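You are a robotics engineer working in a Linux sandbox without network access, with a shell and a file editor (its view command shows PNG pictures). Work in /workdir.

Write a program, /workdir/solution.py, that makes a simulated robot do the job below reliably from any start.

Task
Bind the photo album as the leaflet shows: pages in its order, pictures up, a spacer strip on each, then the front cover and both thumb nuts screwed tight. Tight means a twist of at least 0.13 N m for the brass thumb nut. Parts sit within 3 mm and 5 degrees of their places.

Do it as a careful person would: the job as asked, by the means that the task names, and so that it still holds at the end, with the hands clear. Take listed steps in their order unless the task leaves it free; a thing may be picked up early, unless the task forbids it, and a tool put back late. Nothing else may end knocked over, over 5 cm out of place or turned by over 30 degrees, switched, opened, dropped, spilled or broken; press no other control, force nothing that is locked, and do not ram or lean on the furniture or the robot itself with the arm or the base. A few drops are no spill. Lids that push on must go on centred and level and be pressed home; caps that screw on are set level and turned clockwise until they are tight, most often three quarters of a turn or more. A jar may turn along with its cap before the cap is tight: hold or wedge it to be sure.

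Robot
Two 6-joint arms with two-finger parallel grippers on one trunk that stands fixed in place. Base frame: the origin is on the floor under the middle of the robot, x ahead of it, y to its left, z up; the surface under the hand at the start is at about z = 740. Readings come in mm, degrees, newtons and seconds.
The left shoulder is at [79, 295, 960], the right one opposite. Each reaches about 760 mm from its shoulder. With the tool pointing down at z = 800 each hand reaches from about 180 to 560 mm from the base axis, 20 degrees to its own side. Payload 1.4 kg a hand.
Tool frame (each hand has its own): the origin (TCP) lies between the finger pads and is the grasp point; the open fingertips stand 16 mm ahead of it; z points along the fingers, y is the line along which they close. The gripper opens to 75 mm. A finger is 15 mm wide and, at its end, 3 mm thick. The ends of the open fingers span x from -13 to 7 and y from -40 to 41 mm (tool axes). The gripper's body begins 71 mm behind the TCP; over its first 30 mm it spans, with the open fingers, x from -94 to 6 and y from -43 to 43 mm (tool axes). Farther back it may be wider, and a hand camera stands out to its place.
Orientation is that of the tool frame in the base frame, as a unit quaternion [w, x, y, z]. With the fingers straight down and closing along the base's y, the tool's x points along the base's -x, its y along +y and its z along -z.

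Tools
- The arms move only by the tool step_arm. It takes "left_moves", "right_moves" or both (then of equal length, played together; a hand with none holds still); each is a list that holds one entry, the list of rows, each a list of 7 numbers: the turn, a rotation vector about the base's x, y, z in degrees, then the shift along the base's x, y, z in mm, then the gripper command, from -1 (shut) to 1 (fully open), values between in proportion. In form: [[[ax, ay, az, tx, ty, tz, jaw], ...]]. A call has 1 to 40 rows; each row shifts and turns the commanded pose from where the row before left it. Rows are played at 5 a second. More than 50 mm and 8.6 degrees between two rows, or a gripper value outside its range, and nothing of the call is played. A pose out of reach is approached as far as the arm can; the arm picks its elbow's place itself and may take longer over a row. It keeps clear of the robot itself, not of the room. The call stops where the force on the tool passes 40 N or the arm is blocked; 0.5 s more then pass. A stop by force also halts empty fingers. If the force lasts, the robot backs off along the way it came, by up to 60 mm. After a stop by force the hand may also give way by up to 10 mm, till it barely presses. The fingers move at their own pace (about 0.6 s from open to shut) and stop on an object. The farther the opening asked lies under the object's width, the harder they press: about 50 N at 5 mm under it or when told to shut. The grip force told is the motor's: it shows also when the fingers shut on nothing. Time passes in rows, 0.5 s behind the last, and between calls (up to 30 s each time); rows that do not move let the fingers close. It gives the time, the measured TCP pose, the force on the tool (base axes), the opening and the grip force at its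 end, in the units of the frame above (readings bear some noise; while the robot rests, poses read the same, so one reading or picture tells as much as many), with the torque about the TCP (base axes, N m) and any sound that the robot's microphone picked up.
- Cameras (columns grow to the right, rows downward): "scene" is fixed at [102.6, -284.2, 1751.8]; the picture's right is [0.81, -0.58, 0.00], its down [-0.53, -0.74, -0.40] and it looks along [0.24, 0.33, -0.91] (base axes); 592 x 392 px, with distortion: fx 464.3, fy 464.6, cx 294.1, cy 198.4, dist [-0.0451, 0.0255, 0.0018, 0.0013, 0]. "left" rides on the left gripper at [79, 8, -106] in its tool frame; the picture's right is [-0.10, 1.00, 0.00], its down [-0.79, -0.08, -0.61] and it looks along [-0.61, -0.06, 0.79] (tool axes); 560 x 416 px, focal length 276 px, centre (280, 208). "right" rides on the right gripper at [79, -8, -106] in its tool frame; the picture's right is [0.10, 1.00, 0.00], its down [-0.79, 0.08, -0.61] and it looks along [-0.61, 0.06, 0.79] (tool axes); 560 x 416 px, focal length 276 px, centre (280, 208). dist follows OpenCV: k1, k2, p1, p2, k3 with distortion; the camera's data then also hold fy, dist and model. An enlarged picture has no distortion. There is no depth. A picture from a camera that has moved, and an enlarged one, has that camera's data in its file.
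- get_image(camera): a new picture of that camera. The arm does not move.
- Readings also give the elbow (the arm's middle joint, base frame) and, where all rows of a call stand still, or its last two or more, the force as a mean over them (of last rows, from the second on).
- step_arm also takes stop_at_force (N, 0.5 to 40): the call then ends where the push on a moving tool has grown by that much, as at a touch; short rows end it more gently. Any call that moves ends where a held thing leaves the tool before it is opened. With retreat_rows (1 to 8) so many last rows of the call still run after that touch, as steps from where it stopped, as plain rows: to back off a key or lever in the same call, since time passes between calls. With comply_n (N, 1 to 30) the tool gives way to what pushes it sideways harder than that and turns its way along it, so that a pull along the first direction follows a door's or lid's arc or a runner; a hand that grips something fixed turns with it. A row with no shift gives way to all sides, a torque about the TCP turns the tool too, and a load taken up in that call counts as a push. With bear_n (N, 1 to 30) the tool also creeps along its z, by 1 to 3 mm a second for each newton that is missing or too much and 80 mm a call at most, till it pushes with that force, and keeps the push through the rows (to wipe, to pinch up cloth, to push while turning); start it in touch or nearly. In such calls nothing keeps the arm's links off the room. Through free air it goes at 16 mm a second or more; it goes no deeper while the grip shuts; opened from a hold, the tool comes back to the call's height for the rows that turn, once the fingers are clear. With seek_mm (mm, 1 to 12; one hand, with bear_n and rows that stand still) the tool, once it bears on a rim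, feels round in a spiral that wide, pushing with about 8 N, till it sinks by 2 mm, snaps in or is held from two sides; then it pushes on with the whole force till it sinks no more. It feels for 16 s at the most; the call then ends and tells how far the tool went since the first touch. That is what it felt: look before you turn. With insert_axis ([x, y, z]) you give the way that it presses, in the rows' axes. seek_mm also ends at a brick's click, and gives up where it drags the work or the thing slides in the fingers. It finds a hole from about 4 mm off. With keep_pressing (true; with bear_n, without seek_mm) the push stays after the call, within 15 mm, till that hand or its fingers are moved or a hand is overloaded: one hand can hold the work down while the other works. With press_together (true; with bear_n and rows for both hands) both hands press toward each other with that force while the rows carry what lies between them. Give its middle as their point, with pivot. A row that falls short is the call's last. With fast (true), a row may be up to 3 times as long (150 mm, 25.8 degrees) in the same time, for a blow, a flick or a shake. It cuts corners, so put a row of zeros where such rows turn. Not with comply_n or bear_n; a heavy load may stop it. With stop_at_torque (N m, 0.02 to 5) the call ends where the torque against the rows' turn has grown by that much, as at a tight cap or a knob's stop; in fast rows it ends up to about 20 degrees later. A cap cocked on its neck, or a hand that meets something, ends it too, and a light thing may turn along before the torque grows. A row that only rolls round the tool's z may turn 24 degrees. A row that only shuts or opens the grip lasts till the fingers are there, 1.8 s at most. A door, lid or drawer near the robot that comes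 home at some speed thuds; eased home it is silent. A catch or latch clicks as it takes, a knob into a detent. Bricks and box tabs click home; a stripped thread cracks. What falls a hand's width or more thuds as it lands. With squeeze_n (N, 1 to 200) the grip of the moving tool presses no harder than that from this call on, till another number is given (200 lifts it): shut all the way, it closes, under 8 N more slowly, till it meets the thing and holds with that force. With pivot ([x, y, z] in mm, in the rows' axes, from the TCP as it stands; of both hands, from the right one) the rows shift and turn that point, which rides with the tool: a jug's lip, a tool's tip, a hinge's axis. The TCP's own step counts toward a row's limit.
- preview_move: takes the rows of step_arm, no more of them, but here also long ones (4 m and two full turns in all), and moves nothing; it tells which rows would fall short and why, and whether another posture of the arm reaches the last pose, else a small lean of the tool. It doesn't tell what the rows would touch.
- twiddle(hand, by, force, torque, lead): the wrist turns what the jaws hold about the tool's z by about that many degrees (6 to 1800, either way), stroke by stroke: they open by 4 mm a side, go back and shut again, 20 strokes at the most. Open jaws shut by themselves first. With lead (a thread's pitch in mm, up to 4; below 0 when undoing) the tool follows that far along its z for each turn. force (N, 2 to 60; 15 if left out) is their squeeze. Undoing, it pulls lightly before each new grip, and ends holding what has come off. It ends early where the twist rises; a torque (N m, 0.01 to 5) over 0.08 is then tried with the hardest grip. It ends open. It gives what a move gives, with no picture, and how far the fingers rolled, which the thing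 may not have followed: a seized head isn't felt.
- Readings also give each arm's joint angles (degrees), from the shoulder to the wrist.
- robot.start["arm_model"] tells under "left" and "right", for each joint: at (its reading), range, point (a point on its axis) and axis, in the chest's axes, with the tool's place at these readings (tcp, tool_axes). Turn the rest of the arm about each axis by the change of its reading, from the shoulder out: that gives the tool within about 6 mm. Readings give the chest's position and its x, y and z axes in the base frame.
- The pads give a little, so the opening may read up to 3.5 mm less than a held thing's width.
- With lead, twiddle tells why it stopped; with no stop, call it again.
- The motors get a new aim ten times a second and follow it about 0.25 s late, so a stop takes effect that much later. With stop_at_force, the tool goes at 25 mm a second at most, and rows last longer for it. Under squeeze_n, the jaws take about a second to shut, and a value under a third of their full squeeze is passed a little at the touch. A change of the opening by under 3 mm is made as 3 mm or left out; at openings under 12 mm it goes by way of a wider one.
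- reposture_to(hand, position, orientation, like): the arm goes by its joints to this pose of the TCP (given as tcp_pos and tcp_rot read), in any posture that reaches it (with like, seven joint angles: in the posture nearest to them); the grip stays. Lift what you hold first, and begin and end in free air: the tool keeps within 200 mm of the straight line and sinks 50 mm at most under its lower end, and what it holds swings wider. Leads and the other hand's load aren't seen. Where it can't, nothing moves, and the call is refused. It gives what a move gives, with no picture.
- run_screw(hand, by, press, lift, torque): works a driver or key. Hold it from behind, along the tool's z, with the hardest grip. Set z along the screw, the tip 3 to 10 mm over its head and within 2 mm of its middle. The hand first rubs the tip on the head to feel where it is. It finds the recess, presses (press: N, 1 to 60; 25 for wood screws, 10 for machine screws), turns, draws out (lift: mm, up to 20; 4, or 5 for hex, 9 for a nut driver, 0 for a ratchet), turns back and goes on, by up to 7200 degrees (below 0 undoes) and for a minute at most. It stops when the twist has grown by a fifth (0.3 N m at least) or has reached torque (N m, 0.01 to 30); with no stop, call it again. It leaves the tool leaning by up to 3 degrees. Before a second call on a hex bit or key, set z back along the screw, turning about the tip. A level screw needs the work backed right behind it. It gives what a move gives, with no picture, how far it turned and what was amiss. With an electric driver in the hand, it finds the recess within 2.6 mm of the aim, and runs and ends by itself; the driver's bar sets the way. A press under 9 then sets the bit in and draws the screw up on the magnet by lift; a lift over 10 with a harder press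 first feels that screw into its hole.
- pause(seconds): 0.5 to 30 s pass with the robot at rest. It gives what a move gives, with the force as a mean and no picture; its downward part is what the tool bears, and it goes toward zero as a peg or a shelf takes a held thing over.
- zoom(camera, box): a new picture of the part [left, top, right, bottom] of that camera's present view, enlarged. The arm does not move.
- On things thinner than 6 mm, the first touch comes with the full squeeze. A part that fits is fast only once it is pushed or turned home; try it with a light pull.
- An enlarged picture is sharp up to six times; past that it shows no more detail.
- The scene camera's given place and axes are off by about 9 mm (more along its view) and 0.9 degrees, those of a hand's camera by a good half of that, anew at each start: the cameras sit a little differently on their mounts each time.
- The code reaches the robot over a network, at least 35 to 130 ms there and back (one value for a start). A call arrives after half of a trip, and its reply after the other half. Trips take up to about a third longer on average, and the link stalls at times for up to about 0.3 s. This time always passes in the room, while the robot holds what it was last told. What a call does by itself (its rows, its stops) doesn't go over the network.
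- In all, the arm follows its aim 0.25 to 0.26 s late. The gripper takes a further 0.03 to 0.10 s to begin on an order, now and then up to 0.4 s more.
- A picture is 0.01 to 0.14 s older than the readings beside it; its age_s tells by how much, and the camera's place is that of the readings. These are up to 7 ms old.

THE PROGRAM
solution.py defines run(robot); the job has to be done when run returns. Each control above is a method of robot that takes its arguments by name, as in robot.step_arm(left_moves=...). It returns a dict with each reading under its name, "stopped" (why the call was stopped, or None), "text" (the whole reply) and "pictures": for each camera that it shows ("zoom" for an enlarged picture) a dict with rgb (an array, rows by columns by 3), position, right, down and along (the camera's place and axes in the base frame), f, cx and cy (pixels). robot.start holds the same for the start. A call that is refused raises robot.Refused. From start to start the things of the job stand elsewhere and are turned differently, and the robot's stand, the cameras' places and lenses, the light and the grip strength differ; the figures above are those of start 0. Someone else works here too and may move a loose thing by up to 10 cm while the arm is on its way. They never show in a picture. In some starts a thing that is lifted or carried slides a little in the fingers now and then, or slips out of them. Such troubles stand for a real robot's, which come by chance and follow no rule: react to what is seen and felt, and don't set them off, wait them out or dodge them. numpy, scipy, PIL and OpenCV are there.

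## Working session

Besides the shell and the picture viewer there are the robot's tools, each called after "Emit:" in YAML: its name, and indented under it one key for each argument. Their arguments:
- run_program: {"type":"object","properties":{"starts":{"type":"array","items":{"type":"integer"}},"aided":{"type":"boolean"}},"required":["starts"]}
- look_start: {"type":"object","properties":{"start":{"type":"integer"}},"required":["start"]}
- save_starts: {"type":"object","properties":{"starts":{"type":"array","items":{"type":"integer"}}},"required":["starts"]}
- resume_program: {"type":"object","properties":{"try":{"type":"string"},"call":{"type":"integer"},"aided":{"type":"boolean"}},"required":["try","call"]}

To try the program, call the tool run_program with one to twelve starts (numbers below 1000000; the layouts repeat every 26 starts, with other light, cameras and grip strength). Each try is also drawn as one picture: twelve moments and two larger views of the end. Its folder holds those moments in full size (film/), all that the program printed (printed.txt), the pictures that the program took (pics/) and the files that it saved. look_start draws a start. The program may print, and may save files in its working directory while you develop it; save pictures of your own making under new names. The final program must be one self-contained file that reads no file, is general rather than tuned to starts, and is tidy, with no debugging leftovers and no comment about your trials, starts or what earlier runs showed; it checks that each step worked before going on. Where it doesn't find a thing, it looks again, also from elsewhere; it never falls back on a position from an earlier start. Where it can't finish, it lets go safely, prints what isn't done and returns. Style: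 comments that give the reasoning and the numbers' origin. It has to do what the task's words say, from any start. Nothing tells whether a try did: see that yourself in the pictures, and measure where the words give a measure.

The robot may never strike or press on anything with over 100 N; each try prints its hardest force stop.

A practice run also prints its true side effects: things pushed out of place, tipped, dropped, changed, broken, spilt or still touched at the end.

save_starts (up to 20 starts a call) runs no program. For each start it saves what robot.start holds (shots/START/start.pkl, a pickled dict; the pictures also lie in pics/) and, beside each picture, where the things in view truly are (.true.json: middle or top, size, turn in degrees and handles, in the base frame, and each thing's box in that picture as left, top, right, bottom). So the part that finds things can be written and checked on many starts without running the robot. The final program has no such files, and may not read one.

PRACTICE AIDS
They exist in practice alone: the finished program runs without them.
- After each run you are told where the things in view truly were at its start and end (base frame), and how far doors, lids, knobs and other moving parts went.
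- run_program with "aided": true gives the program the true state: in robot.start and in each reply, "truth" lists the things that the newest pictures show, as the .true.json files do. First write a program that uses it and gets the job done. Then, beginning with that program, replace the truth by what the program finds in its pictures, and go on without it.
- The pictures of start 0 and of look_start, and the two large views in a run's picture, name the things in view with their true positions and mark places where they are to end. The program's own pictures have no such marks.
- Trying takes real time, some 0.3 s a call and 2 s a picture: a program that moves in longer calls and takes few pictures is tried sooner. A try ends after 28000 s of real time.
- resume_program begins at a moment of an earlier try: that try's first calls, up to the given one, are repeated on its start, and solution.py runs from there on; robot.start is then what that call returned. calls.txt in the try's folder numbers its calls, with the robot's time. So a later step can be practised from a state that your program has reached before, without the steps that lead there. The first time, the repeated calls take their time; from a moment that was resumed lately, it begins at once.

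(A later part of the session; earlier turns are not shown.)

```bash
cd /workdir; cat src/doc.txt src/a_geom.py src/b_kit.py src/c_vision.py
```

```text
"""Bind the photo album: five pages with a spacer strip on each, the front cover, two thumb nuts.

The right hand brings the sheets, the left one the strips and nuts. All places come from the
hands' cameras, by fitting models of the kit to the edges in their pictures.
"""
import itertools
from functools import partial

import cv2
import numpy as np
from numpy.linalg import inv
from scipy.optimize import differential_evolution, least_squares, linear_sum_assignment, linprog
from scipy.spatial.distance import cdist
from scipy.spatial.transform import Rotation


# ---------------------------------------------------------------- rigid motions
# Poses are 4 x 4 matrices in mm; angles are in degrees throughout.

def pose(p=(0, 0, 0), R=None):
    T = np.eye(4)
    T[:3, 3] = p
    if R is not None:
        T[:3, :3] = R[:3, :3]
    return T


def shift(x=0.0, y=0.0, z=0.0):
    return pose((x, y, z))


def turn(x=0.0, y=0.0, z=0.0):
    """The turn by this rotation vector."""
    return pose(R=cv2.Rodrigues(np.radians(np.array([x, y, z], float)))[0])


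def from_axes(p, axes):
    """A pose from three told axes, which are rounded and so not quite square."""
    return pose(p, Rotation.from_matrix(np.array(axes, float).T).as_matrix())


def triad(a, b):
    """Square axes (also stacks of them): the first is the unit vector a, the second square to b."""
    b = unit(np.cross(a, b))
    return np.stack([a, b, np.cross(a, b)], -1)


def motion(d):
    """The pose with shift d[:3] and rotation vector d[3:]."""
    return pose(d[:3], turn(*d[3:]))


def about(point, R):
    """The turn R about a point."""
    return pose(point - R[:3, :3] @ point, R)


def apply(T, X):
    return np.asarray(X, float) @ T[:3, :3].T + T[:3, 3]


def gap(A, B):
    """Shift and turn that lead from pose B to pose A (also for stacks of poses)."""
    R = A[..., :3, :3] @ np.swapaxes(B[..., :3, :3], -1, -2)
    return np.concatenate([A[..., :3, 3] - B[..., :3, 3],
                           Rotation.from_matrix(R).as_rotvec(degrees=True)], -1)


def norm(v):
    return np.linalg.norm(v, axis=-1)


def unit(v):
    v = np.asarray(v, float)
    return v / np.maximum(norm(v), 1e-9)[..., None]


def tilt_of(T):
    return np.degrees(np.arccos(np.clip(T[2, 2], -1, 1)))


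def heading_of(T):
    return np.degrees(np.arctan2(T[1, 0], T[0, 0]))


def level_motion(A, B):
    """The shift and turn on the level that bring pose B nearest to pose A."""
    return shift(*A[:2, 3]) @ turn(z=heading_of(A @ inv(B))) @ shift(*-B[:2, 3])


def corners(x, y, z):
    return np.array(list(itertools.product(x, y, z)), float)


DOWN = turn(y=180)      # the tool with its fingers straight down


# ---------------------------------------------------------------- the kit
# Sizes of the kit in mm, measured in enlarged pictures. Everything is reckoned in the
# board's frame: origin on the floor under the middle of the jig, y from the racks toward
# the posts, z up. Where the board and the loose parts are is found anew in the pictures.

TABLE_Z, MAT_Z, RAIL_Z, JIG_Z = 740.0, 747.0, 759.0, 782.0
POST_X, POST_RADIUS, POST_HEIGHT, HOLE_RADIUS = 33.1, 2.9, 37.0, 3.8
NUT_RADIUS, NUT_HEIGHT = 10.85, 11.0
THREAD = 9.7        # the length of the posts' thread; they are a little thicker below it
SLOTS = list(itertools.product((45, -105), (-195, -265, -335)))     # x, y of the racks
RAILS = ((20, 105, 275), (-115, 190, 275))                          # x, from y, to y

COLOURS = dict(wood=(215, 175, 120), mat=(135, 135, 135), blue=(75, 98, 145),
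               brown=(115, 78, 53), white=(220, 216, 200), brass=(200, 160, 50),
               navy=(40, 55, 90), pink=(200, 125, 140), yellow=(190, 165, 42),
               green=(90, 150, 68), orange=(195, 103, 37), purple=(115, 78, 152))
GLARE = (255, 250, 200)             # brass that mirrors the lamp
PAGE_COLOURS = ("green", "orange", "pink", "purple", "yellow")

# Logarithms of R, G, B -> brightness and two hue values, which shade leaves nearly alone.
MIX = np.array([[0.3, 2, 1], [0.5, -2, 1], [0.2, 0, -2]], np.float32)


def tone(rgb):
    return np.log(np.asarray(rgb, np.float32) + 12) @ MIX


class Body:
    """A rigid thing of boxes and upright cylinders; holes go through its first box."""

    def __init__(self, name, T, colour="wood", thickness=0.0, width=None):
        self.name, self.T, self.colour, self.thickness = name, T, colour, thickness
        self.width = width or thickness         # between the fingers
        self.boxes, self.rods, self.holes, self.rings = [], [], [], []

    def box(self, x, y, z, colour=None):
        span = np.sort(np.array([x, y, z], float), axis=1).T
        self.boxes.append((span, tone(COLOURS[colour or self.colour])))
        return self

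    def punch(self):
        self.holes = [np.array([-POST_X, 0]), np.array([POST_X, 0])]
        self.rings = [(x, z, HOLE_RADIUS) for x in (-POST_X, POST_X) for z in (0, self.thickness)]
        return self

    def distance(self, X):
        """How far points are from the boxes round its pieces (< 0: inside)."""
        spans = np.array(self.spans())
        beyond = abs(apply(inv(self.T), X)[..., None, :] - spans.mean(1)) - np.ptp(spans, axis=1) / 2
        return (norm(np.maximum(beyond, 0)) + np.minimum(beyond.max(-1), 0)).min(-1)

    def spans(self):
        """Boxes round all its pieces."""
        return [span for span, _ in self.boxes] + [
            np.array([[x - r, -r, 0], [x + r, r, top]]) for x, top, r in self.rods]


def make_board():
    board = Body("board", np.eye(4)).box((-190, 130), (-385, 295), (TABLE_Z, 746))
    board.box((-185, 125), (-380, 290), (746, MAT_Z), "mat")
    board.box((-61, 61), (-83, 83), (MAT_Z, JIG_Z))
    for i, j in itertools.product((-1, 1), repeat=2):       # the jig's corner brackets
        board.box((53.5 * i, 60.4 * i), (59.4 * j, 75.5 * j), (JIG_Z, 785))
        board.box((37.4 * i, 60.4 * i), (75.5 * j, 82.4 * j), (JIG_Z, 785))
    for (x, y0, y1), i in itertools.product(RAILS, (-1, 1)):
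        board.box((x + 31 * i, x + 39 * i), (y0, y1), (MAT_Z, RAIL_Z))
    for x, y in SLOTS:
        board.box((x - 45, x + 45), (y - 14, y + 14), (MAT_Z, 751))
        for j in (-1, 1):
            board.box((x - 20, x + 20), (y + 1.5 * j, y + 9.5 * j), (751, 769))
    return board


# Sheets and strips have their origin on the underside, midway between the holes. Those
# of card have rounded edges, so their outlines show as if they began 0.5 mm higher.

def make_sheet(colour, T):
    if colour == "navy":
        return Body("front cover", T, colour, 3).box((-53, 53), (-139, 11), (0, 3)).punch()
    page = Body(colour + " page", T, colour, 1.7).box((-53, 53), (-139, 11), (0.5, 1.7))
    return page.box((-45, 45), (-127, -18), (1.7, 4.6), "white").punch()


def make_spacer(T):
    return Body("spacer strip", T, "brown", 3, 20).box((-53, 53), (-10, 10), (0.5, 3)).punch()


def make_nut(T):
    nut = Body("thumb nut", T, "brass", NUT_HEIGHT, 2 * NUT_RADIUS)
    nut.rods = [(0, NUT_HEIGHT, NUT_RADIUS)]
    nut.rings = [(0, 0, NUT_RADIUS), (0, NUT_HEIGHT, NUT_RADIUS), (0, NUT_HEIGHT, 3.2)]
    return nut


def make_album():
    """The back cover in the jig; its origin is on its top, midway between the posts."""
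    album = Body("back cover", shift(0, 64, JIG_Z + 3), "blue").box((-53, 53), (-139, 11), (-3, 0))
    album.rods = [(x, POST_HEIGHT - 1, POST_RADIUS) for x in (-POST_X, POST_X)]
    album.rings = [(x, POST_HEIGHT, 2.1) for x in (-POST_X, POST_X)]    # the chamfered tips
    return album


def leaflet_pose(x, y, z, heading):
    """The leaflet leans back by 30 degrees on its stand; its origin is its lower edge's middle."""
    return shift(x, y, z) @ turn(z=heading) @ turn(y=30)


def make_leaflet(T):
    return Body("leaflet", T, "white").box((0, 3), (-210, 210), (0, 297))       # an A3 sheet


def make_trunk():
    """In the robot's frame: its plinth, 2 cm larger for the readings' error, its mast, and side limits."""
    trunk = Body("trunk", np.eye(4)).box((-300, 180), (-475, 475), (0, 864)).box((-300, 100), (-150, 150), (0, 1600))
    return trunk.box((-300, 900), (620, 900), (0, 1600)).box((-300, 900), (-900, -700), (0, 1600))


def hand_shape(opening):
    """Convex pieces of the hand in the tool's frame: the two fingers, the rail, the wrist."""
    pieces = [corners((-94, 6), (-43, 43), (-65, -82)), corners((-73, -15), (-29, 29), (-82, -195)),
              corners((-84, 2), (-opening / 2 - 5, opening / 2 + 5), (-58, -65))]
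    sections = ((16, -6, 3), (-2, -21, 7), (-30, -41, 13), (-50, -70, 29), (-66, -86, 30))
    for side, (near, far) in itertools.product((-1, 1), zip(sections, sections[1:])):
        pieces.append(np.vstack([corners((back, 5), side * (opening / 2 + np.array([0, thick])), [z])
                                 for z, back, thick in (near, far)]))
    return pieces


# ---------------------------------------------------------------- fitting things to pictures
# The outlines of the modelled things are drawn into a picture, the nearest true edges are
# looked up across them, and cameras or things are moved till both agree.

class View:
    """The place of a camera, shared by all pictures taken from there."""

    def __init__(self, T):
        self.T = T


class Picture:
    def __init__(self, data, view):
        self.rgb, self.view, self.f = data["rgb"], view, data["f"]
        self.centre = np.array([data["cx"], data["cy"]]) - 0.5
        self.size = np.array(self.rgb.shape[1::-1])
        self.hidden = np.zeros(self.rgb.shape[:2], np.uint8)
        self.ignored = []       # bodies whose outlines are not looked for in it
        self.slopes = {}

    def project(self, X):
        x = apply(inv(self.view.T), X)
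        return self.f * x[..., :2] / np.maximum(x[..., 2:], 1e-3) + self.centre

    def rays(self, u):
        x = (np.asarray(u, float) - self.centre) / self.f
        return unit(np.concatenate([x, np.ones_like(x[..., :1])], -1) @ self.view.T[:3, :3].T)

    def on_level(self, u, z):
        """Where the rays through these pixels meet the height z."""
        d, eye = self.rays(u), self.view.T[:3, 3]
        return eye + d * (z - eye[2]) / d[..., 2:]

    def hide(self, pieces, margin):
        """Blank out convex pieces of the robot, grown by the margin in mm."""
        for X in pieces:
            depth = apply(inv(self.view.T), X)[:, 2]
            if depth.min() > 5:
                hull = cv2.convexHull(np.clip(self.project(X), -2e4, 2e4).astype(np.int32))
                cv2.fillConvexPoly(self.hidden, hull, 1)
                width = min(400, int(2 * margin * self.f / depth.mean()) + 3)
                cv2.polylines(self.hidden, [hull], True, 1, width)

    def shows(self, u):
        inside = ((u > 3) & (u < self.size - 4)).all(-1)
        at = np.where(inside[..., None], u, 0).astype(int)
        return inside & (self.hidden[at[..., 1], at[..., 0]] == 0)

    def edge_strength(self, u, normal, change, blur):
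        """How much the pixels u (points x tries) look like edges with this change of tone."""
        if blur not in self.slopes:
            rgb = self.rgb.astype(np.float32)
            soft = cv2.GaussianBlur(rgb, (0, 0), blur)
            # Scaled so that a step reads as its relative height, whatever the blur.
            scale = 0.31 * np.hypot(blur, 1) / (cv2.GaussianBlur(rgb, (0, 0), 3 * blur + 3) + 12)
            self.slopes[blur] = [(cv2.Sobel(soft, -1, a, 1 - a) * scale).astype(np.float32) @ MIX
                                 for a in (1, 0)]
        gx, gy = (cv2.remap(g, u.astype(np.float32), None, cv2.INTER_LINEAR) for g in self.slopes[blur])
        g = gx * normal[:, None, :1] + gy * normal[:, None, 1:]
        # Which side is brighter depends on the light; which way the hue changes does not.
        bright, hue = abs(g[..., 0]), (g[..., 1:] * unit(change[:, None, 1:])).sum(-1)
        return np.where(changes_hue(change)[:, None], np.maximum(0, 0.6 * hue + 0.8 * bright), bright)


def changes_hue(change):
    return norm(change[:, 1:]) > 0.3


def cast(bodies, eye, rays):
    """Distance and tone of what each ray meets first."""
    nearest = np.full(len(rays), 1e5)
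    tones = np.tile(tone(COLOURS["wood"]), (len(rays), 1))
    for body in bodies:
        o, d = apply(inv(body.T), eye), rays @ body.T[:3, :3] + 1e-12
        for k, (span, colour) in enumerate(body.boxes):
            a, b = ((span - o)[:, :, None] / d.T)
            enter, leave = np.minimum(a, b).max(0), np.maximum(a, b).min(0)
            hit = (enter < leave) & (enter > 0) & (enter < nearest)
            for hole in body.holes if k == 0 and hit.any() else ():
                hit &= np.maximum(*(norm(o[:2] + t[:, None] * d[:, :2] - hole)
                                    for t in (enter, leave))) > HOLE_RADIUS
            nearest[hit], tones[hit] = enter[hit], colour
        for x, top, r in body.rods:
            across, flat = o[:2] - (x, 0), (d[:, :2] ** 2).sum(1)
            middle = -(d[:, :2] @ across) / flat
            half = np.sqrt(np.maximum(middle ** 2 - (across @ across - r * r) / flat, 0))
            a, b = -o[2] / d[:, 2], (top - o[2]) / d[:, 2]
            enter = np.maximum(middle - half, np.minimum(a, b))
            hit = (enter < np.minimum(middle + half, np.maximum(a, b))) & (enter > 0) & (enter < nearest)
            nearest[hit], tones[hit] = enter[hit], tone(COLOURS["brass"])
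    return nearest, tones


def outline(body, eye, f):
    """Points, about 7 pixels apart, on the edges that face the eye, with tangents and votes.

    Posts, nuts and holes have few points, yet they are what has to meet: these get more votes.
    """
    o, points, tangents = apply(inv(body.T), eye), [], []

    def line(p, q, pixels=7):
        n = int(norm(q - p) * f / norm(o - np.clip(o, p, q)) / pixels) + 1
        points.append(p + (q - p) * ((np.arange(n) + 0.5) / n)[:, None])
        tangents.append(np.broadcast_to((q - p) / norm(q - p), (n, 3)))

    for span, _ in body.boxes:
        facing = np.array([o < span[0], o > span[1]])
        for k, i, j in itertools.product(range(3), (0, 1), (0, 1)):
            a, b = (k + 1) % 3, (k + 2) % 3
            if (facing[i, a] or facing[j, b]) and span[1, k] - span[0, k] > 5:
                ends = span.copy()
                ends[:, a], ends[:, b] = span[i, a], span[j, b]
                line(*ends)
    straight = sum(map(len, points))
    for x, top, r in body.rods:
        v = unit(o[:2] - (x, 0))
        for side in (-r, r):
            foot = np.array([x - side * v[1], side * v[0], 0])
            line(foot, foot + (0, 0, top), 4)
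    for x, z, r in body.rings:
        a = np.linspace(0, 2 * np.pi, int(1.5 * r * f / norm(o - (x, 0, z))) + 6, endpoint=False)
        points.append(np.c_[x + r * np.cos(a), r * np.sin(a), np.full_like(a, z)])
        tangents.append(np.c_[-np.sin(a), np.cos(a), 0 * a])
    votes = np.where(np.arange(sum(map(len, points))) < straight, 1, 10 if body.rods else 4)
    return apply(body.T, np.vstack(points)), np.vstack(tangents) @ body.T[:3, :3].T, votes


class Edges:
    """The points of some bodies' outlines that a picture should show."""

    def __init__(self, picture, bodies, scene):
        eye = picture.view.T[:3, 3]
        lines = [outline(body, eye, picture.f) for body in bodies]
        owner = np.repeat(np.arange(len(bodies)), [len(X) for X, *_ in lines])
        X, tangent, votes = map(np.concatenate, zip(*lines))
        shown = picture.shows(picture.project(X)) & np.array([b not in picture.ignored for b in bodies])[owner]
        X, tangent, owner = X[shown], tangent[shown], owner[shown]
        u = picture.project(X)
        normal = unit(picture.project(X + 0.1 * tangent) - u)[:, ::-1] * (-1, 1)
        depth, tones = cast(bodies + [body for body in scene if body not in bodies], eye,
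                            picture.rays(np.vstack([u, u + 0.7 * normal, u - 0.7 * normal])))
        _, ahead, behind = np.split(tones, 3)
        seen = depth[:len(u)] > norm(X - eye) - 0.4
        self.picture, self.X, self.u, self.owner = picture, X[seen], u[seen], owner[seen]
        self.normal, self.change = normal[seen].astype(np.float32), (ahead - behind)[seen]
        self.telling = changes_hue(self.change)
        self.votes = np.where(self.telling, votes[shown][seen], 1)

    def flow(self, freedom, bodies):
        """Pixels that each point moves by for one spread of each of the freedom's six ways."""
        moved = np.array([body in freedom.things for body in bodies], float)[self.owner]
        sign = moved - (self.picture.view in freedom.things)
        step = 1e-3 * sign[:, None, None] * freedom.speeds(self.X)
        return (self.picture.project(self.X[:, None] + step) - self.u[:, None]) / 1e-3

    def candidates(self, reach):
        """Offsets along the normals at which the picture has edges, and their weights."""
        s = np.arange(-reach - 1.0, reach + 2)
        g = self.picture.edge_strength(self.u[:, None] + s[:, None] * self.normal[:, None],
                                       self.normal, self.change, 1.2)
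        a, b, c = g[:, :-2], g[:, 1:-1], g[:, 2:]
        weight = np.where((b >= a) & (b > c) & (b > 0.1), np.minimum(b / 0.6, 1), 0)
        return (s[1:-1] + 0.5 * (a - c) / np.minimum(a - 2 * b + c, -1e-6),
                weight * np.where(self.telling, 1, 0.4)[:, None])


class Freedom:
    """Things that may be off together: by about `spread` along and about a frame's axes."""

    def __init__(self, things, spread, frame=None):
        self.things = things if isinstance(things, list) else [things]
        self.spread = np.array(spread, float)
        self.frame = self.things[0].T if frame is None else frame
        self.used = np.zeros(6)

    def speeds(self, X):
        axes = self.frame[:3, :3].T
        swing = np.radians(np.cross(axes, (X - self.frame[:3, 3])[:, None]))
        return np.concatenate([np.broadcast_to(axes, swing.shape), swing], 1) * self.spread[:, None]

    def move(self, x):
        step = self.frame @ motion(self.spread * x) @ inv(self.frame)
        self.used, self.frame = self.used + x, step @ self.frame
        for thing in self.things:
            thing.T = step @ thing.T


def search(edges, freedom, bodies):
    """Try thousands of places within the freedom, from a blurred picture to the sharp one."""
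    rng = np.random.default_rng(0)
    some = rng.permutation(np.flatnonzero(edges.telling))[:250]
    flow = edges.flow(freedom, bodies)[some]
    power, ways = np.linalg.eigh(np.einsum("nia,nja->ij", flow, flow) / len(some))
    pixels = np.sqrt(np.maximum(power, 1e-9))
    tries = np.vstack([np.zeros(6), rng.normal(size=(3000, 6))])
    for blur in (5, 3, 3, 2, 1.2):
        if blur <= max(norm(pixels), 2):
            u = edges.u[some, None] + tries @ flow
            strength = edges.picture.edge_strength(u, edges.normal[some], edges.change[some], blur)
            score = np.average(np.minimum(strength, 0.6), 0, edges.votes[some]) - 0.002 * (tries ** 2).sum(1)
            best = tries[np.argsort(-score)[:25]]
            scatter = (rng.normal(size=(1250, 6)) * np.minimum(0.6, 0.7 * blur / pixels)) @ ways.T
            tries = np.vstack([best, np.repeat(best, 50, 0) + scatter])
    freedom.move(tries[0])


def fit(pictures, bodies, freedoms, scene, coarse=True):
    """Move what is free till the bodies' outlines lie on the pictures' edges.

    With `coarse`, the first freedom is searched in the first picture beforehand. Returns
    for each body the share of its visible outline that found an edge (0 if it is unseen).
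    """
    if coarse:
        edges = Edges(pictures[0], [b for b in bodies if b in freedoms[0].things] or bodies, scene)
        if edges.telling.sum() > 10:
            search(edges, freedoms[0], [b for b in bodies if b in freedoms[0].things] or bodies)
    for widths in ((4, 3, 2, 1.5), (1.5, 1, 0.8, 0.8)):
        sets = [e for e in (Edges(picture, bodies, scene) for picture in pictures) if len(e.u)]
        if not sets:
            return np.zeros(len(bodies))
        A = np.vstack([np.hstack([np.einsum("nia,na->ni", e.flow(freedom, bodies), e.normal)
                                  for freedom in freedoms]) for e in sets])
        offsets, weights = (np.vstack(part) for part in
                            zip(*(e.candidates(int(2 * widths[0] + 1)) for e in sets)))
        used = np.concatenate([freedom.used for freedom in freedoms])
        x, rows, votes = np.zeros(len(used)), np.arange(len(A)), np.concatenate([e.votes for e in sets])
        for width in np.repeat(widths, 3):
            pull = weights / (1 + ((offsets - (A @ x)[:, None]) / width) ** 2) ** 2
            choice = pull.argmax(1)
            # Neighbouring points err alike, so each counts as if it were good to 1.5 pixels.
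            weight, offset = votes * pull[rows, choice] / 1.5 ** 2, offsets[rows, choice]
            x = np.linalg.solve((A.T * weight) @ A + np.eye(len(x)), (A.T * weight) @ offset - used)
        for freedom, part in zip(freedoms, x.reshape(-1, 6)):
            freedom.move(part)
    for picture in pictures:
        picture.slopes.clear()      # they take much memory
    owner, telling = (np.concatenate([getattr(e, key) for e in sets]) for key in ("owner", "telling"))
    found = telling & (weight > 0) & (abs(offset - A @ x) < 1.3)
    return np.bincount(owner, found, len(bodies)) / (np.bincount(owner, telling, len(bodies)) + 4)
```

```bash
cd /workdir; cat src/d_arm.py src/e_find.py
```

```text
# ---------------------------------------------------------------- the arms
# The readings are off by up to two centimetres, mostly through a constant error in each
# joint. Every picture of the board tells where a hand truly is, and the arm's model is
# fitted to all of those. Postures in this program are true joint angles.

JOINTS = [0, 1, 3, 4, 5, 6]         # the third of the seven told joints is fixed
FRICTION = np.array([0.18, 0.6, 0.45, 0.3, 0.33, 0.35])     # degrees a moving joint trails by
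LINK_WEIGHTS = np.array([14.4, 9.6, 4.6, 3.9, 6.9])         # N, upper arm to hand, estimated
FLEX = np.array([0, 0.1, 0.1, 0.7, 0.7, 0.7])               # degrees of sag for each N m

# What the model may be off by: its base, the joints' zeros, their flex, the camera's mount.
MODEL_SPREAD = np.array([[20, 20, 10, 0.3, 0.3, 2], [1.5, 1.5, 1.5, 3, 3, 3],
                         [0, 0.1, 0.1, 0.4, 0.4, 0.5], [4, 4, 4, 0.5, 0.5, 0.5]])
ARM_BALLS = 68      # so many balls fill an arm; any further ones are its load
FINGERTIPS = np.array([[5.9, -39, 14.4], [5.9, 39, 14.4]])  # as the hand's camera sees them, open


class Arm:
    def __init__(self, start, side):
        model = start["arm_model"][side]
        chest = from_axes(start["chest position"], start["chest axes"])
        self.side = side
        self.zero, self.limits = np.array(model["at"])[JOINTS], np.array(model["range"])[JOINTS].T
        self.points = apply(chest, np.array(model["point"])[JOINTS])
        self.axes = unit(np.array(model["axis"])[JOINTS] @ chest[:3, :3].T)
        self.tool_at_zero = chest @ from_axes(model["tcp"], model["tool_axes"])
        self.twists = np.zeros((6, 4, 4))
        self.twists[:, :3, :3] = np.cross(np.eye(3), self.axes[:, None])
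        self.twists[:, :3, 3] = np.cross(self.points, self.axes)
        self.lens = start["pictures"][side]
        self.errors, self.fixes, self.tip_pixels = np.zeros((4, 6)), [], None
        self.light = 0.0                # sum of its camera's pictures with open fingers
        self.stand = np.eye(4)          # the robot's base in the board's frame
        self.read(start)
        self.told_mount = inv(self.reading) @ told_place(self.lens)
        self.update()
        self.command, self.jaw = self.reading, 75.0     # as last commanded
        self.aim = self.posture         # the posture that this command is meant to give
        self.heading = np.zeros(6)      # the way each joint went last
        self.droop = np.zeros(6)        # reading less command, friction apart
        self.load = None                # the part in its fingers
        self.load_in_hand = None        # that part's pose from the tool, as the model has the tool
        self.load_in_lens = None        # and from the hand's camera
        self.taken_at = None            # the tool's pose when it gripped that part

    def read(self, reply):
        w, x, y, z = reply[self.side + "_tcp_rot"]
        self.reading = pose(reply[self.side + "_tcp_pos"], Rotation.from_quat([x, y, z, w]).as_matrix())
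        self.angles = np.array(reply[self.side + "_joint angles"])[JOINTS]
        self.opening = reply[self.side + "_opening"]
        self.force = np.array(reply[self.side + "_force"])
        self.torque = np.array(reply[self.side + "_torque"])

    def update(self):
        self.base = self.stand @ pose(self.points[0]) @ motion(self.errors[0]) @ pose(-self.points[0])
        self.mount = self.told_mount @ motion(self.errors[3])

    def links(self, q):
        """How each link has moved from the told posture, in the robot's frame."""
        a = np.radians(q - self.zero)[..., None, None]
        M = np.eye(4) + np.sin(a) * self.twists + (1 - np.cos(a)) * (self.twists @ self.twists)
        for j in range(1, 6):
            M[..., j, :, :] = M[..., j - 1, :, :] @ M[..., j, :, :]
        return M

    def joints(self, M):
        R = M[..., :3, :3]
        return (R @ self.points[..., None])[..., 0] + M[..., :3, 3], (R @ self.axes[..., None])[..., 0]

    def slack(self, q):
        """True less read joint angles."""
        M = self.links(q)
        points, axes = self.joints(M)
        palm = (M[..., 5:, :, :] @ self.tool_at_zero @ [-40, 0, -90, 1])[..., :3]
        middles = np.concatenate([(points[..., 1:5, :] + points[..., 2:, :]) / 2, palm], -2)
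        levers = np.cross(middles[..., None, :, :] - points[..., None, :], [0, 0, -1e-3])
        carried = np.triu(np.ones((6, 5)), -1) * LINK_WEIGHTS
        torque = np.einsum("...jla,...ja,jl->...j", levers, axes, carried)
        return self.errors[1] + (FLEX + self.errors[2]) * torque

    @property
    def posture(self):
        return self.angles + self.slack(self.angles)

    def tool(self, q=None):
        """The true pose of the tool in the board's frame."""
        return self.base @ self.links(self.posture if q is None else q)[..., 5, :, :] @ self.tool_at_zero

    def order(self, q, heading):
        """The pose to command so that joints which go this way come to the posture q."""
        angles = q - self.slack(q - self.errors[1]) + FRICTION * heading - self.droop
        return self.links(angles)[..., 5, :, :] @ self.tool_at_zero

    def solve(self, T, seed=None):
        """Postures for tool poses, and the degrees left to the joints' ends (< 0: no reach)."""
        goal = inv(self.base) @ T
        if seed is None:                # elbow up, turned toward the goal
            d = goal[..., :3, 3] - self.points[0]
            seed = np.zeros(T.shape[:-2] + (6,)) + (0, 35, 75, 45, 90, 0)
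            seed[..., 0] = np.degrees(np.arctan2(d[..., 1], d[..., 0])) * self.axes[0, 2]
        q = np.zeros(T.shape[:-2] + (6,)) + seed
        # The elbow is straight at 14 degrees and the wrist locks up at its ends: stay off both.
        low, high = self.limits + self.errors[1] + [[0, 0, 20, 0, 4, 0], [0, 0, 0, 0, -4, 0]]
        for _ in range(30):
            M = self.links(q)
            points, axes = self.joints(M)
            tool = M[..., 5, :, :] @ self.tool_at_zero
            miss = gap(goal, tool) * (1, 1, 1, 3, 3, 3)
            if norm(miss).max() < 0.01:
                break
            J = np.concatenate([np.radians(np.cross(axes, tool[..., None, :3, 3] - points)), 3 * axes], -1)
            step = np.linalg.solve(J @ np.swapaxes(J, -1, -2) + 0.003 * np.eye(6), J @ miss[..., None])[..., 0]
            q = np.clip(q + step / np.maximum(1, abs(step).max(-1, keepdims=True) / 20), low, high)
        # Near straight, a degree of the elbow is worth about a quarter of the others' reach.
        spare = np.minimum((q - low) / (1, 1, 4, 1, 1, 1), high - q).min(-1)
        return q, np.where(norm(miss) < 0.3, spare, -1.0)

    def learn(self, camera):
        """Fit the model anew, with one more true place of the hand's camera."""
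        self.fixes = [fix for fix in self.fixes if abs(fix[0] - self.angles).max() > 2][-60:]
        self.fixes.append((self.angles, camera))
        angles, places = (np.array(part) for part in zip(*self.fixes))

        def misfit(x):
            self.errors = x.reshape(4, 6) * MODEL_SPREAD
            self.update()
            miss = gap(places, self.tool(angles + self.slack(angles)) @ self.mount)
            miss = (miss / (1, 1, 1, 0.2, 0.2, 0.2)).ravel()    # the gears' play, mm and degrees
            if self.tip_pixels is not None:
                tips = Picture(self.lens, View(self.mount)).project(FINGERTIPS)
                miss = np.r_[miss, (tips - self.tip_pixels).ravel() / 0.7]
            return np.r_[x, miss / (1 + (miss / 3) ** 2) ** 0.25]   # wild ones count for less

        misfit(least_squares(misfit, (self.errors / np.maximum(MODEL_SPREAD, 1e-9)).ravel(),
                             method="lm", ftol=1e-4).x)
        self.aim = self.posture

    def restand(self, change):
        """The board has shifted: in its frame, the arm and all its fixes are moved by this."""
        self.stand = change @ self.stand
        self.fixes = [(angles, change @ camera) for angles, camera in self.fixes]
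        self.update()

    def balls(self, q, opening=None):
        """Middles and radii of balls that fill the arm and its load at the postures q."""
        M = self.base @ self.links(q)
        points, axes = self.joints(M)
        tool = M[..., 5, :, :] @ self.tool_at_zero
        hand = hand_balls(self.opening if opening is None else opening)
        if self.load is not None:
            load = body_balls(self.load)
            hand = np.vstack([hand, np.c_[apply(self.load_in_hand, load[:, :3]), load[:, 3]]])
        wrist = (tool @ [-44, 0, -167, 1])[..., :3]
        shoulder, elbow, cuff = (points[..., j, :] for j in (1, 2, 3))
        limb = [(wrist, 38), (wrist + 22 * axes[..., 4, :], 36), ((wrist + cuff) / 2, 42), (cuff, 48)]
        for t in (0.2, 0.4, 0.6, 0.8, 1):
            limb += [(cuff + t * (elbow - cuff), 55), (shoulder + t * (elbow - shoulder), 50)]
        middles = np.stack([middle for middle, _ in limb], -2)
        fingers = hand[:, :3] @ np.swapaxes(tool[..., :3, :3], -1, -2) + tool[..., None, :3, 3]
        return np.concatenate([middles, fingers], -2), np.r_[[r for _, r in limb], hand[:, 3]]


def told_place(data):
    return from_axes(data["position"], [data["right"], data["down"], data["along"]])


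def hand_balls(opening):
    """Rows of x, y, z and radius: wrist, camera with its stalk, rail and fingers."""
    rows = [(-44, 0, z, 31) for z in (-100, -120, -140)]
    rows += [(85, 0, -113, 24), (55, 0, -113, 16), (30, 0, -113, 16), (2, 0, -105, 22), (-80, 0, -95, 22)]
    rows += [(x, y, -73, 16) for x in (-83, -57, -31, -5) for y in (-33, -11, 11, 33)]
    for side in (-1, 1):
        rows += [(x, side * (opening / 2 + y), z, r) for x, y, z, r in (
            (2, 1.5, 13, 3.5), (-4, 1.5, 13, 3.5), (0, 2, 5, 5), (-10, 2, 4, 5), (-1, 3, -7, 7),
            (-17, 3, -8, 7), (-4, 4, -23, 10), (-26, 4, -23, 10), (-7, 9, -40, 13), (-27, 9, -40, 13),
            (-47, 9, -42, 13), (-9, 18, -56, 15), (-32, 18, -56, 15), (-54, 18, -56, 15), (-74, 18, -58, 15))]
    return np.array(rows, float)


def body_balls(body):
    """Balls of the body's thickness, at most 20 mm apart, over its first piece."""
    low, high = body.spans()[0]
    r = (high[2] - low[2]) / 2
    X = corners(*(np.linspace(low[k] + r, high[k] - r, int((high[k] - low[k]) / 20) + 2) for k in (0, 1)),
                [low[2] + r])
    return np.c_[X, np.full(len(X), r)]


# ---------------------------------------------------------------- finding things without a guess

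def find_fingertips(arm):
    """Pixels of the open fingertips: over several views only the fingers stay dark."""
    tips = []
    for u, v in Picture(arm.lens, View(arm.told_mount)).project(FINGERTIPS).astype(int):
        patch = cv2.resize(arm.light[v - 35:v + 45, u - 45:u + 45], None, fx=4, fy=4,
                           interpolation=cv2.INTER_CUBIC)
        dark = patch < 0.55 * np.percentile(patch, 2) + 0.45 * np.median(patch)
        finger = blobs(dark, 1)[0]
        end = finger[finger[:, 1] < finger[:, 1].min() + 14]
        tips.append((end.mean(0) - 1.5) / 4 + (u - 45, v - 35))
    return np.array(tips)


def blobs(mask, least):
    """The pixels (column, row) of a mask's connected patches, largest first."""
    _, labels, stats, _ = cv2.connectedComponentsWithStats(mask.astype(np.uint8))
    areas = stats[:, cv2.CC_STAT_AREA]
    return [np.argwhere(labels == k)[:, ::-1] for k in np.argsort(-areas) if k and areas[k] >= least]


def rectangle(X):
    """Middle, short side, long side and the long side's heading of the rectangle round X."""
    middle, (a, b), angle = cv2.minAreaRect(X[:, :2].astype(np.float32))
    return np.array(middle), min(a, b), max(a, b), angle + 90 * (b > a)


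def guess_boards(picture):
    """Poses that the board may have, going by blue patches of the back cover's size."""
    hue = tone(cv2.GaussianBlur(picture.rgb, (0, 0), 1))[..., 2]
    for limit in (-0.5, -0.9, -0.1, -1.3, 0.3):     # the light may have a warm or a cold cast
        for blob in blobs(hue < limit, 400):
            middle, short, long, heading = rectangle(picture.on_level(blob, JIG_Z + 3))
            if abs(np.log([short / 106, long / 150])).max() < 0.35:
                yield shift(*middle) @ turn(z=heading % 180 - 90)       # the racks are on the right


def guess_places(picture, part, level, area, scene, cast_of_light):
    """Poses, best first, at which a part may be lying flat on this level within the area.

    The picture is redrawn from above at 2 mm a cell. Cells count for the part where they
    are more like it than like what is known to be there; the part's shape is slid over them.
    """
    low, high = area.min(0), area.max(0)
    cells = np.stack(np.meshgrid(np.arange(low[0], high[0], 2.0), np.arange(low[1], high[1], 2.0),
                                 level + part.thickness, indexing="ij"), -1)[:, :, 0]
    u = picture.project(cells)
    shown = picture.shows(u)
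    columns, rows = u[shown].round().astype(int).T
    seen = tone(cv2.GaussianBlur(picture.rgb, (0, 0), 0.8)[rows, columns]) - cast_of_light
    known = cast([b for b in scene if b is not part], picture.view.T[:3, 3], picture.rays(u[shown]))[1]
    looks = tone([COLOURS[part.colour]] + [GLARE] * (part.colour == "brass"))

    def unlike(a, b):       # shade may darken a thing a lot, but little brightens it
        d = a - b
        return np.hypot(norm(d[..., 1:]), np.where(d[..., 0] > 0, 1.5, 0.6) * d[..., 0])

    votes = np.zeros(shown.shape, np.float32)
    votes[shown] = np.clip(4 * (unlike(seen, known) - unlike(seen[:, None], looks).min(1)), 0, 1)
    span = part.spans()[0]
    middle, half = span.mean(0), np.ptp(span, axis=0)[:2] / 2
    n = int(norm(half) / 2) + 4
    around = 2.0 * np.moveaxis(np.mgrid[-n:n + 1, -n:n + 1], 0, -1)
    headings, scores = [0] if part.rods else range(0, 180, 5), []
    for heading in headings:
        beyond = norm(around) - half[0] if part.rods else (abs(around @ turn(z=heading)[:2, :2]) - half).max(-1)
        inside, rim = beyond < 0, (beyond > 2) & (beyond < 8)
        scores.append(cv2.filter2D(votes, -1, inside / inside.sum() - rim / rim.sum(), borderType=cv2.BORDER_CONSTANT))
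    score, which = np.max(scores, 0), np.argmax(scores, 0)
    for _ in range(10):
        at = np.unravel_index(score.argmax(), score.shape)
        if score[at] < 0.3:
            return
        yield shift(*cells[at][:2], level) @ turn(z=headings[which[at]]) @ shift(*-middle[:2])
        score[(abs((cells - cells[at])[..., :2] @ turn(z=headings[which[at]])[:2, :2]) < 1.6 * half).all(-1)] = 0


def settle(part, scene):
    """Let a part down onto what lies under it: the lowest plane that clears all of that."""
    low, high = part.spans()[0]
    middle = (low + high) / 2 * (1, 1, 0)
    sole = corners(np.linspace(low[0], high[0], 28), np.linspace(low[1], high[1], 7), [0]) - middle
    sole = sole[norm(sole) <= high[0]] if part.rods else sole
    flat = shift(*apply(part.T, middle)[:2]) @ turn(z=heading_of(part.T))
    far_above = apply(flat, (0, 0, 5e4))
    ground = np.maximum(TABLE_Z, 5e4 - cast(scene, far_above, unit(apply(flat, sole + (0, 0, MAT_Z)) - far_above))[0])
    a, b, z = linprog([0, 0, 1], -(sole + (0, 0, 1)), -ground, bounds=[(-1, 1), (-1, 1), (0, None)]).x
    part.T = flat @ shift(z=z) @ turn(*np.degrees(np.arctan([b, -a]))) @ pose(-middle)


def find_leaflet(picture):
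    """The pose at which the leaflet's rim has white paper inside and wall or table outside."""
    def rim(margin):
        y, z = np.linspace(-210, 210, 40), np.linspace(0, 297, 30)
        return np.vstack([corners([0], y, (-margin, 297 + margin)), corners([0], (-210 - margin, 210 + margin), z)])

    # Wood and wall are yellowish, so the paper stands out best in the blue channel.
    blue = cv2.GaussianBlur(np.log(picture.rgb[..., 2] + np.float32(12)), (0, 0), 1)
    rims = np.array([rim(margin) for margin in (-3, -6, 3, 9)])

    def misfit(place):
        u = picture.project(apply(leaflet_pose(*place), rims)).astype(np.float32)
        level = cv2.remap(blue, u, None, cv2.INTER_LINEAR)
        return -(np.clip(level[:2] - level[2:], -0.4, 0.4) * picture.shows(u).all(0)).sum()

    behind_the_board = [(140, 300), (-250, 250), (734, 764), (-30, 30)]
    best = min((differential_evolution(misfit, behind_the_board, popsize=40, seed=seed, polish=False)
                for seed in range(4)), key=lambda result: result.fun)
    return leaflet_pose(*best.x)
```

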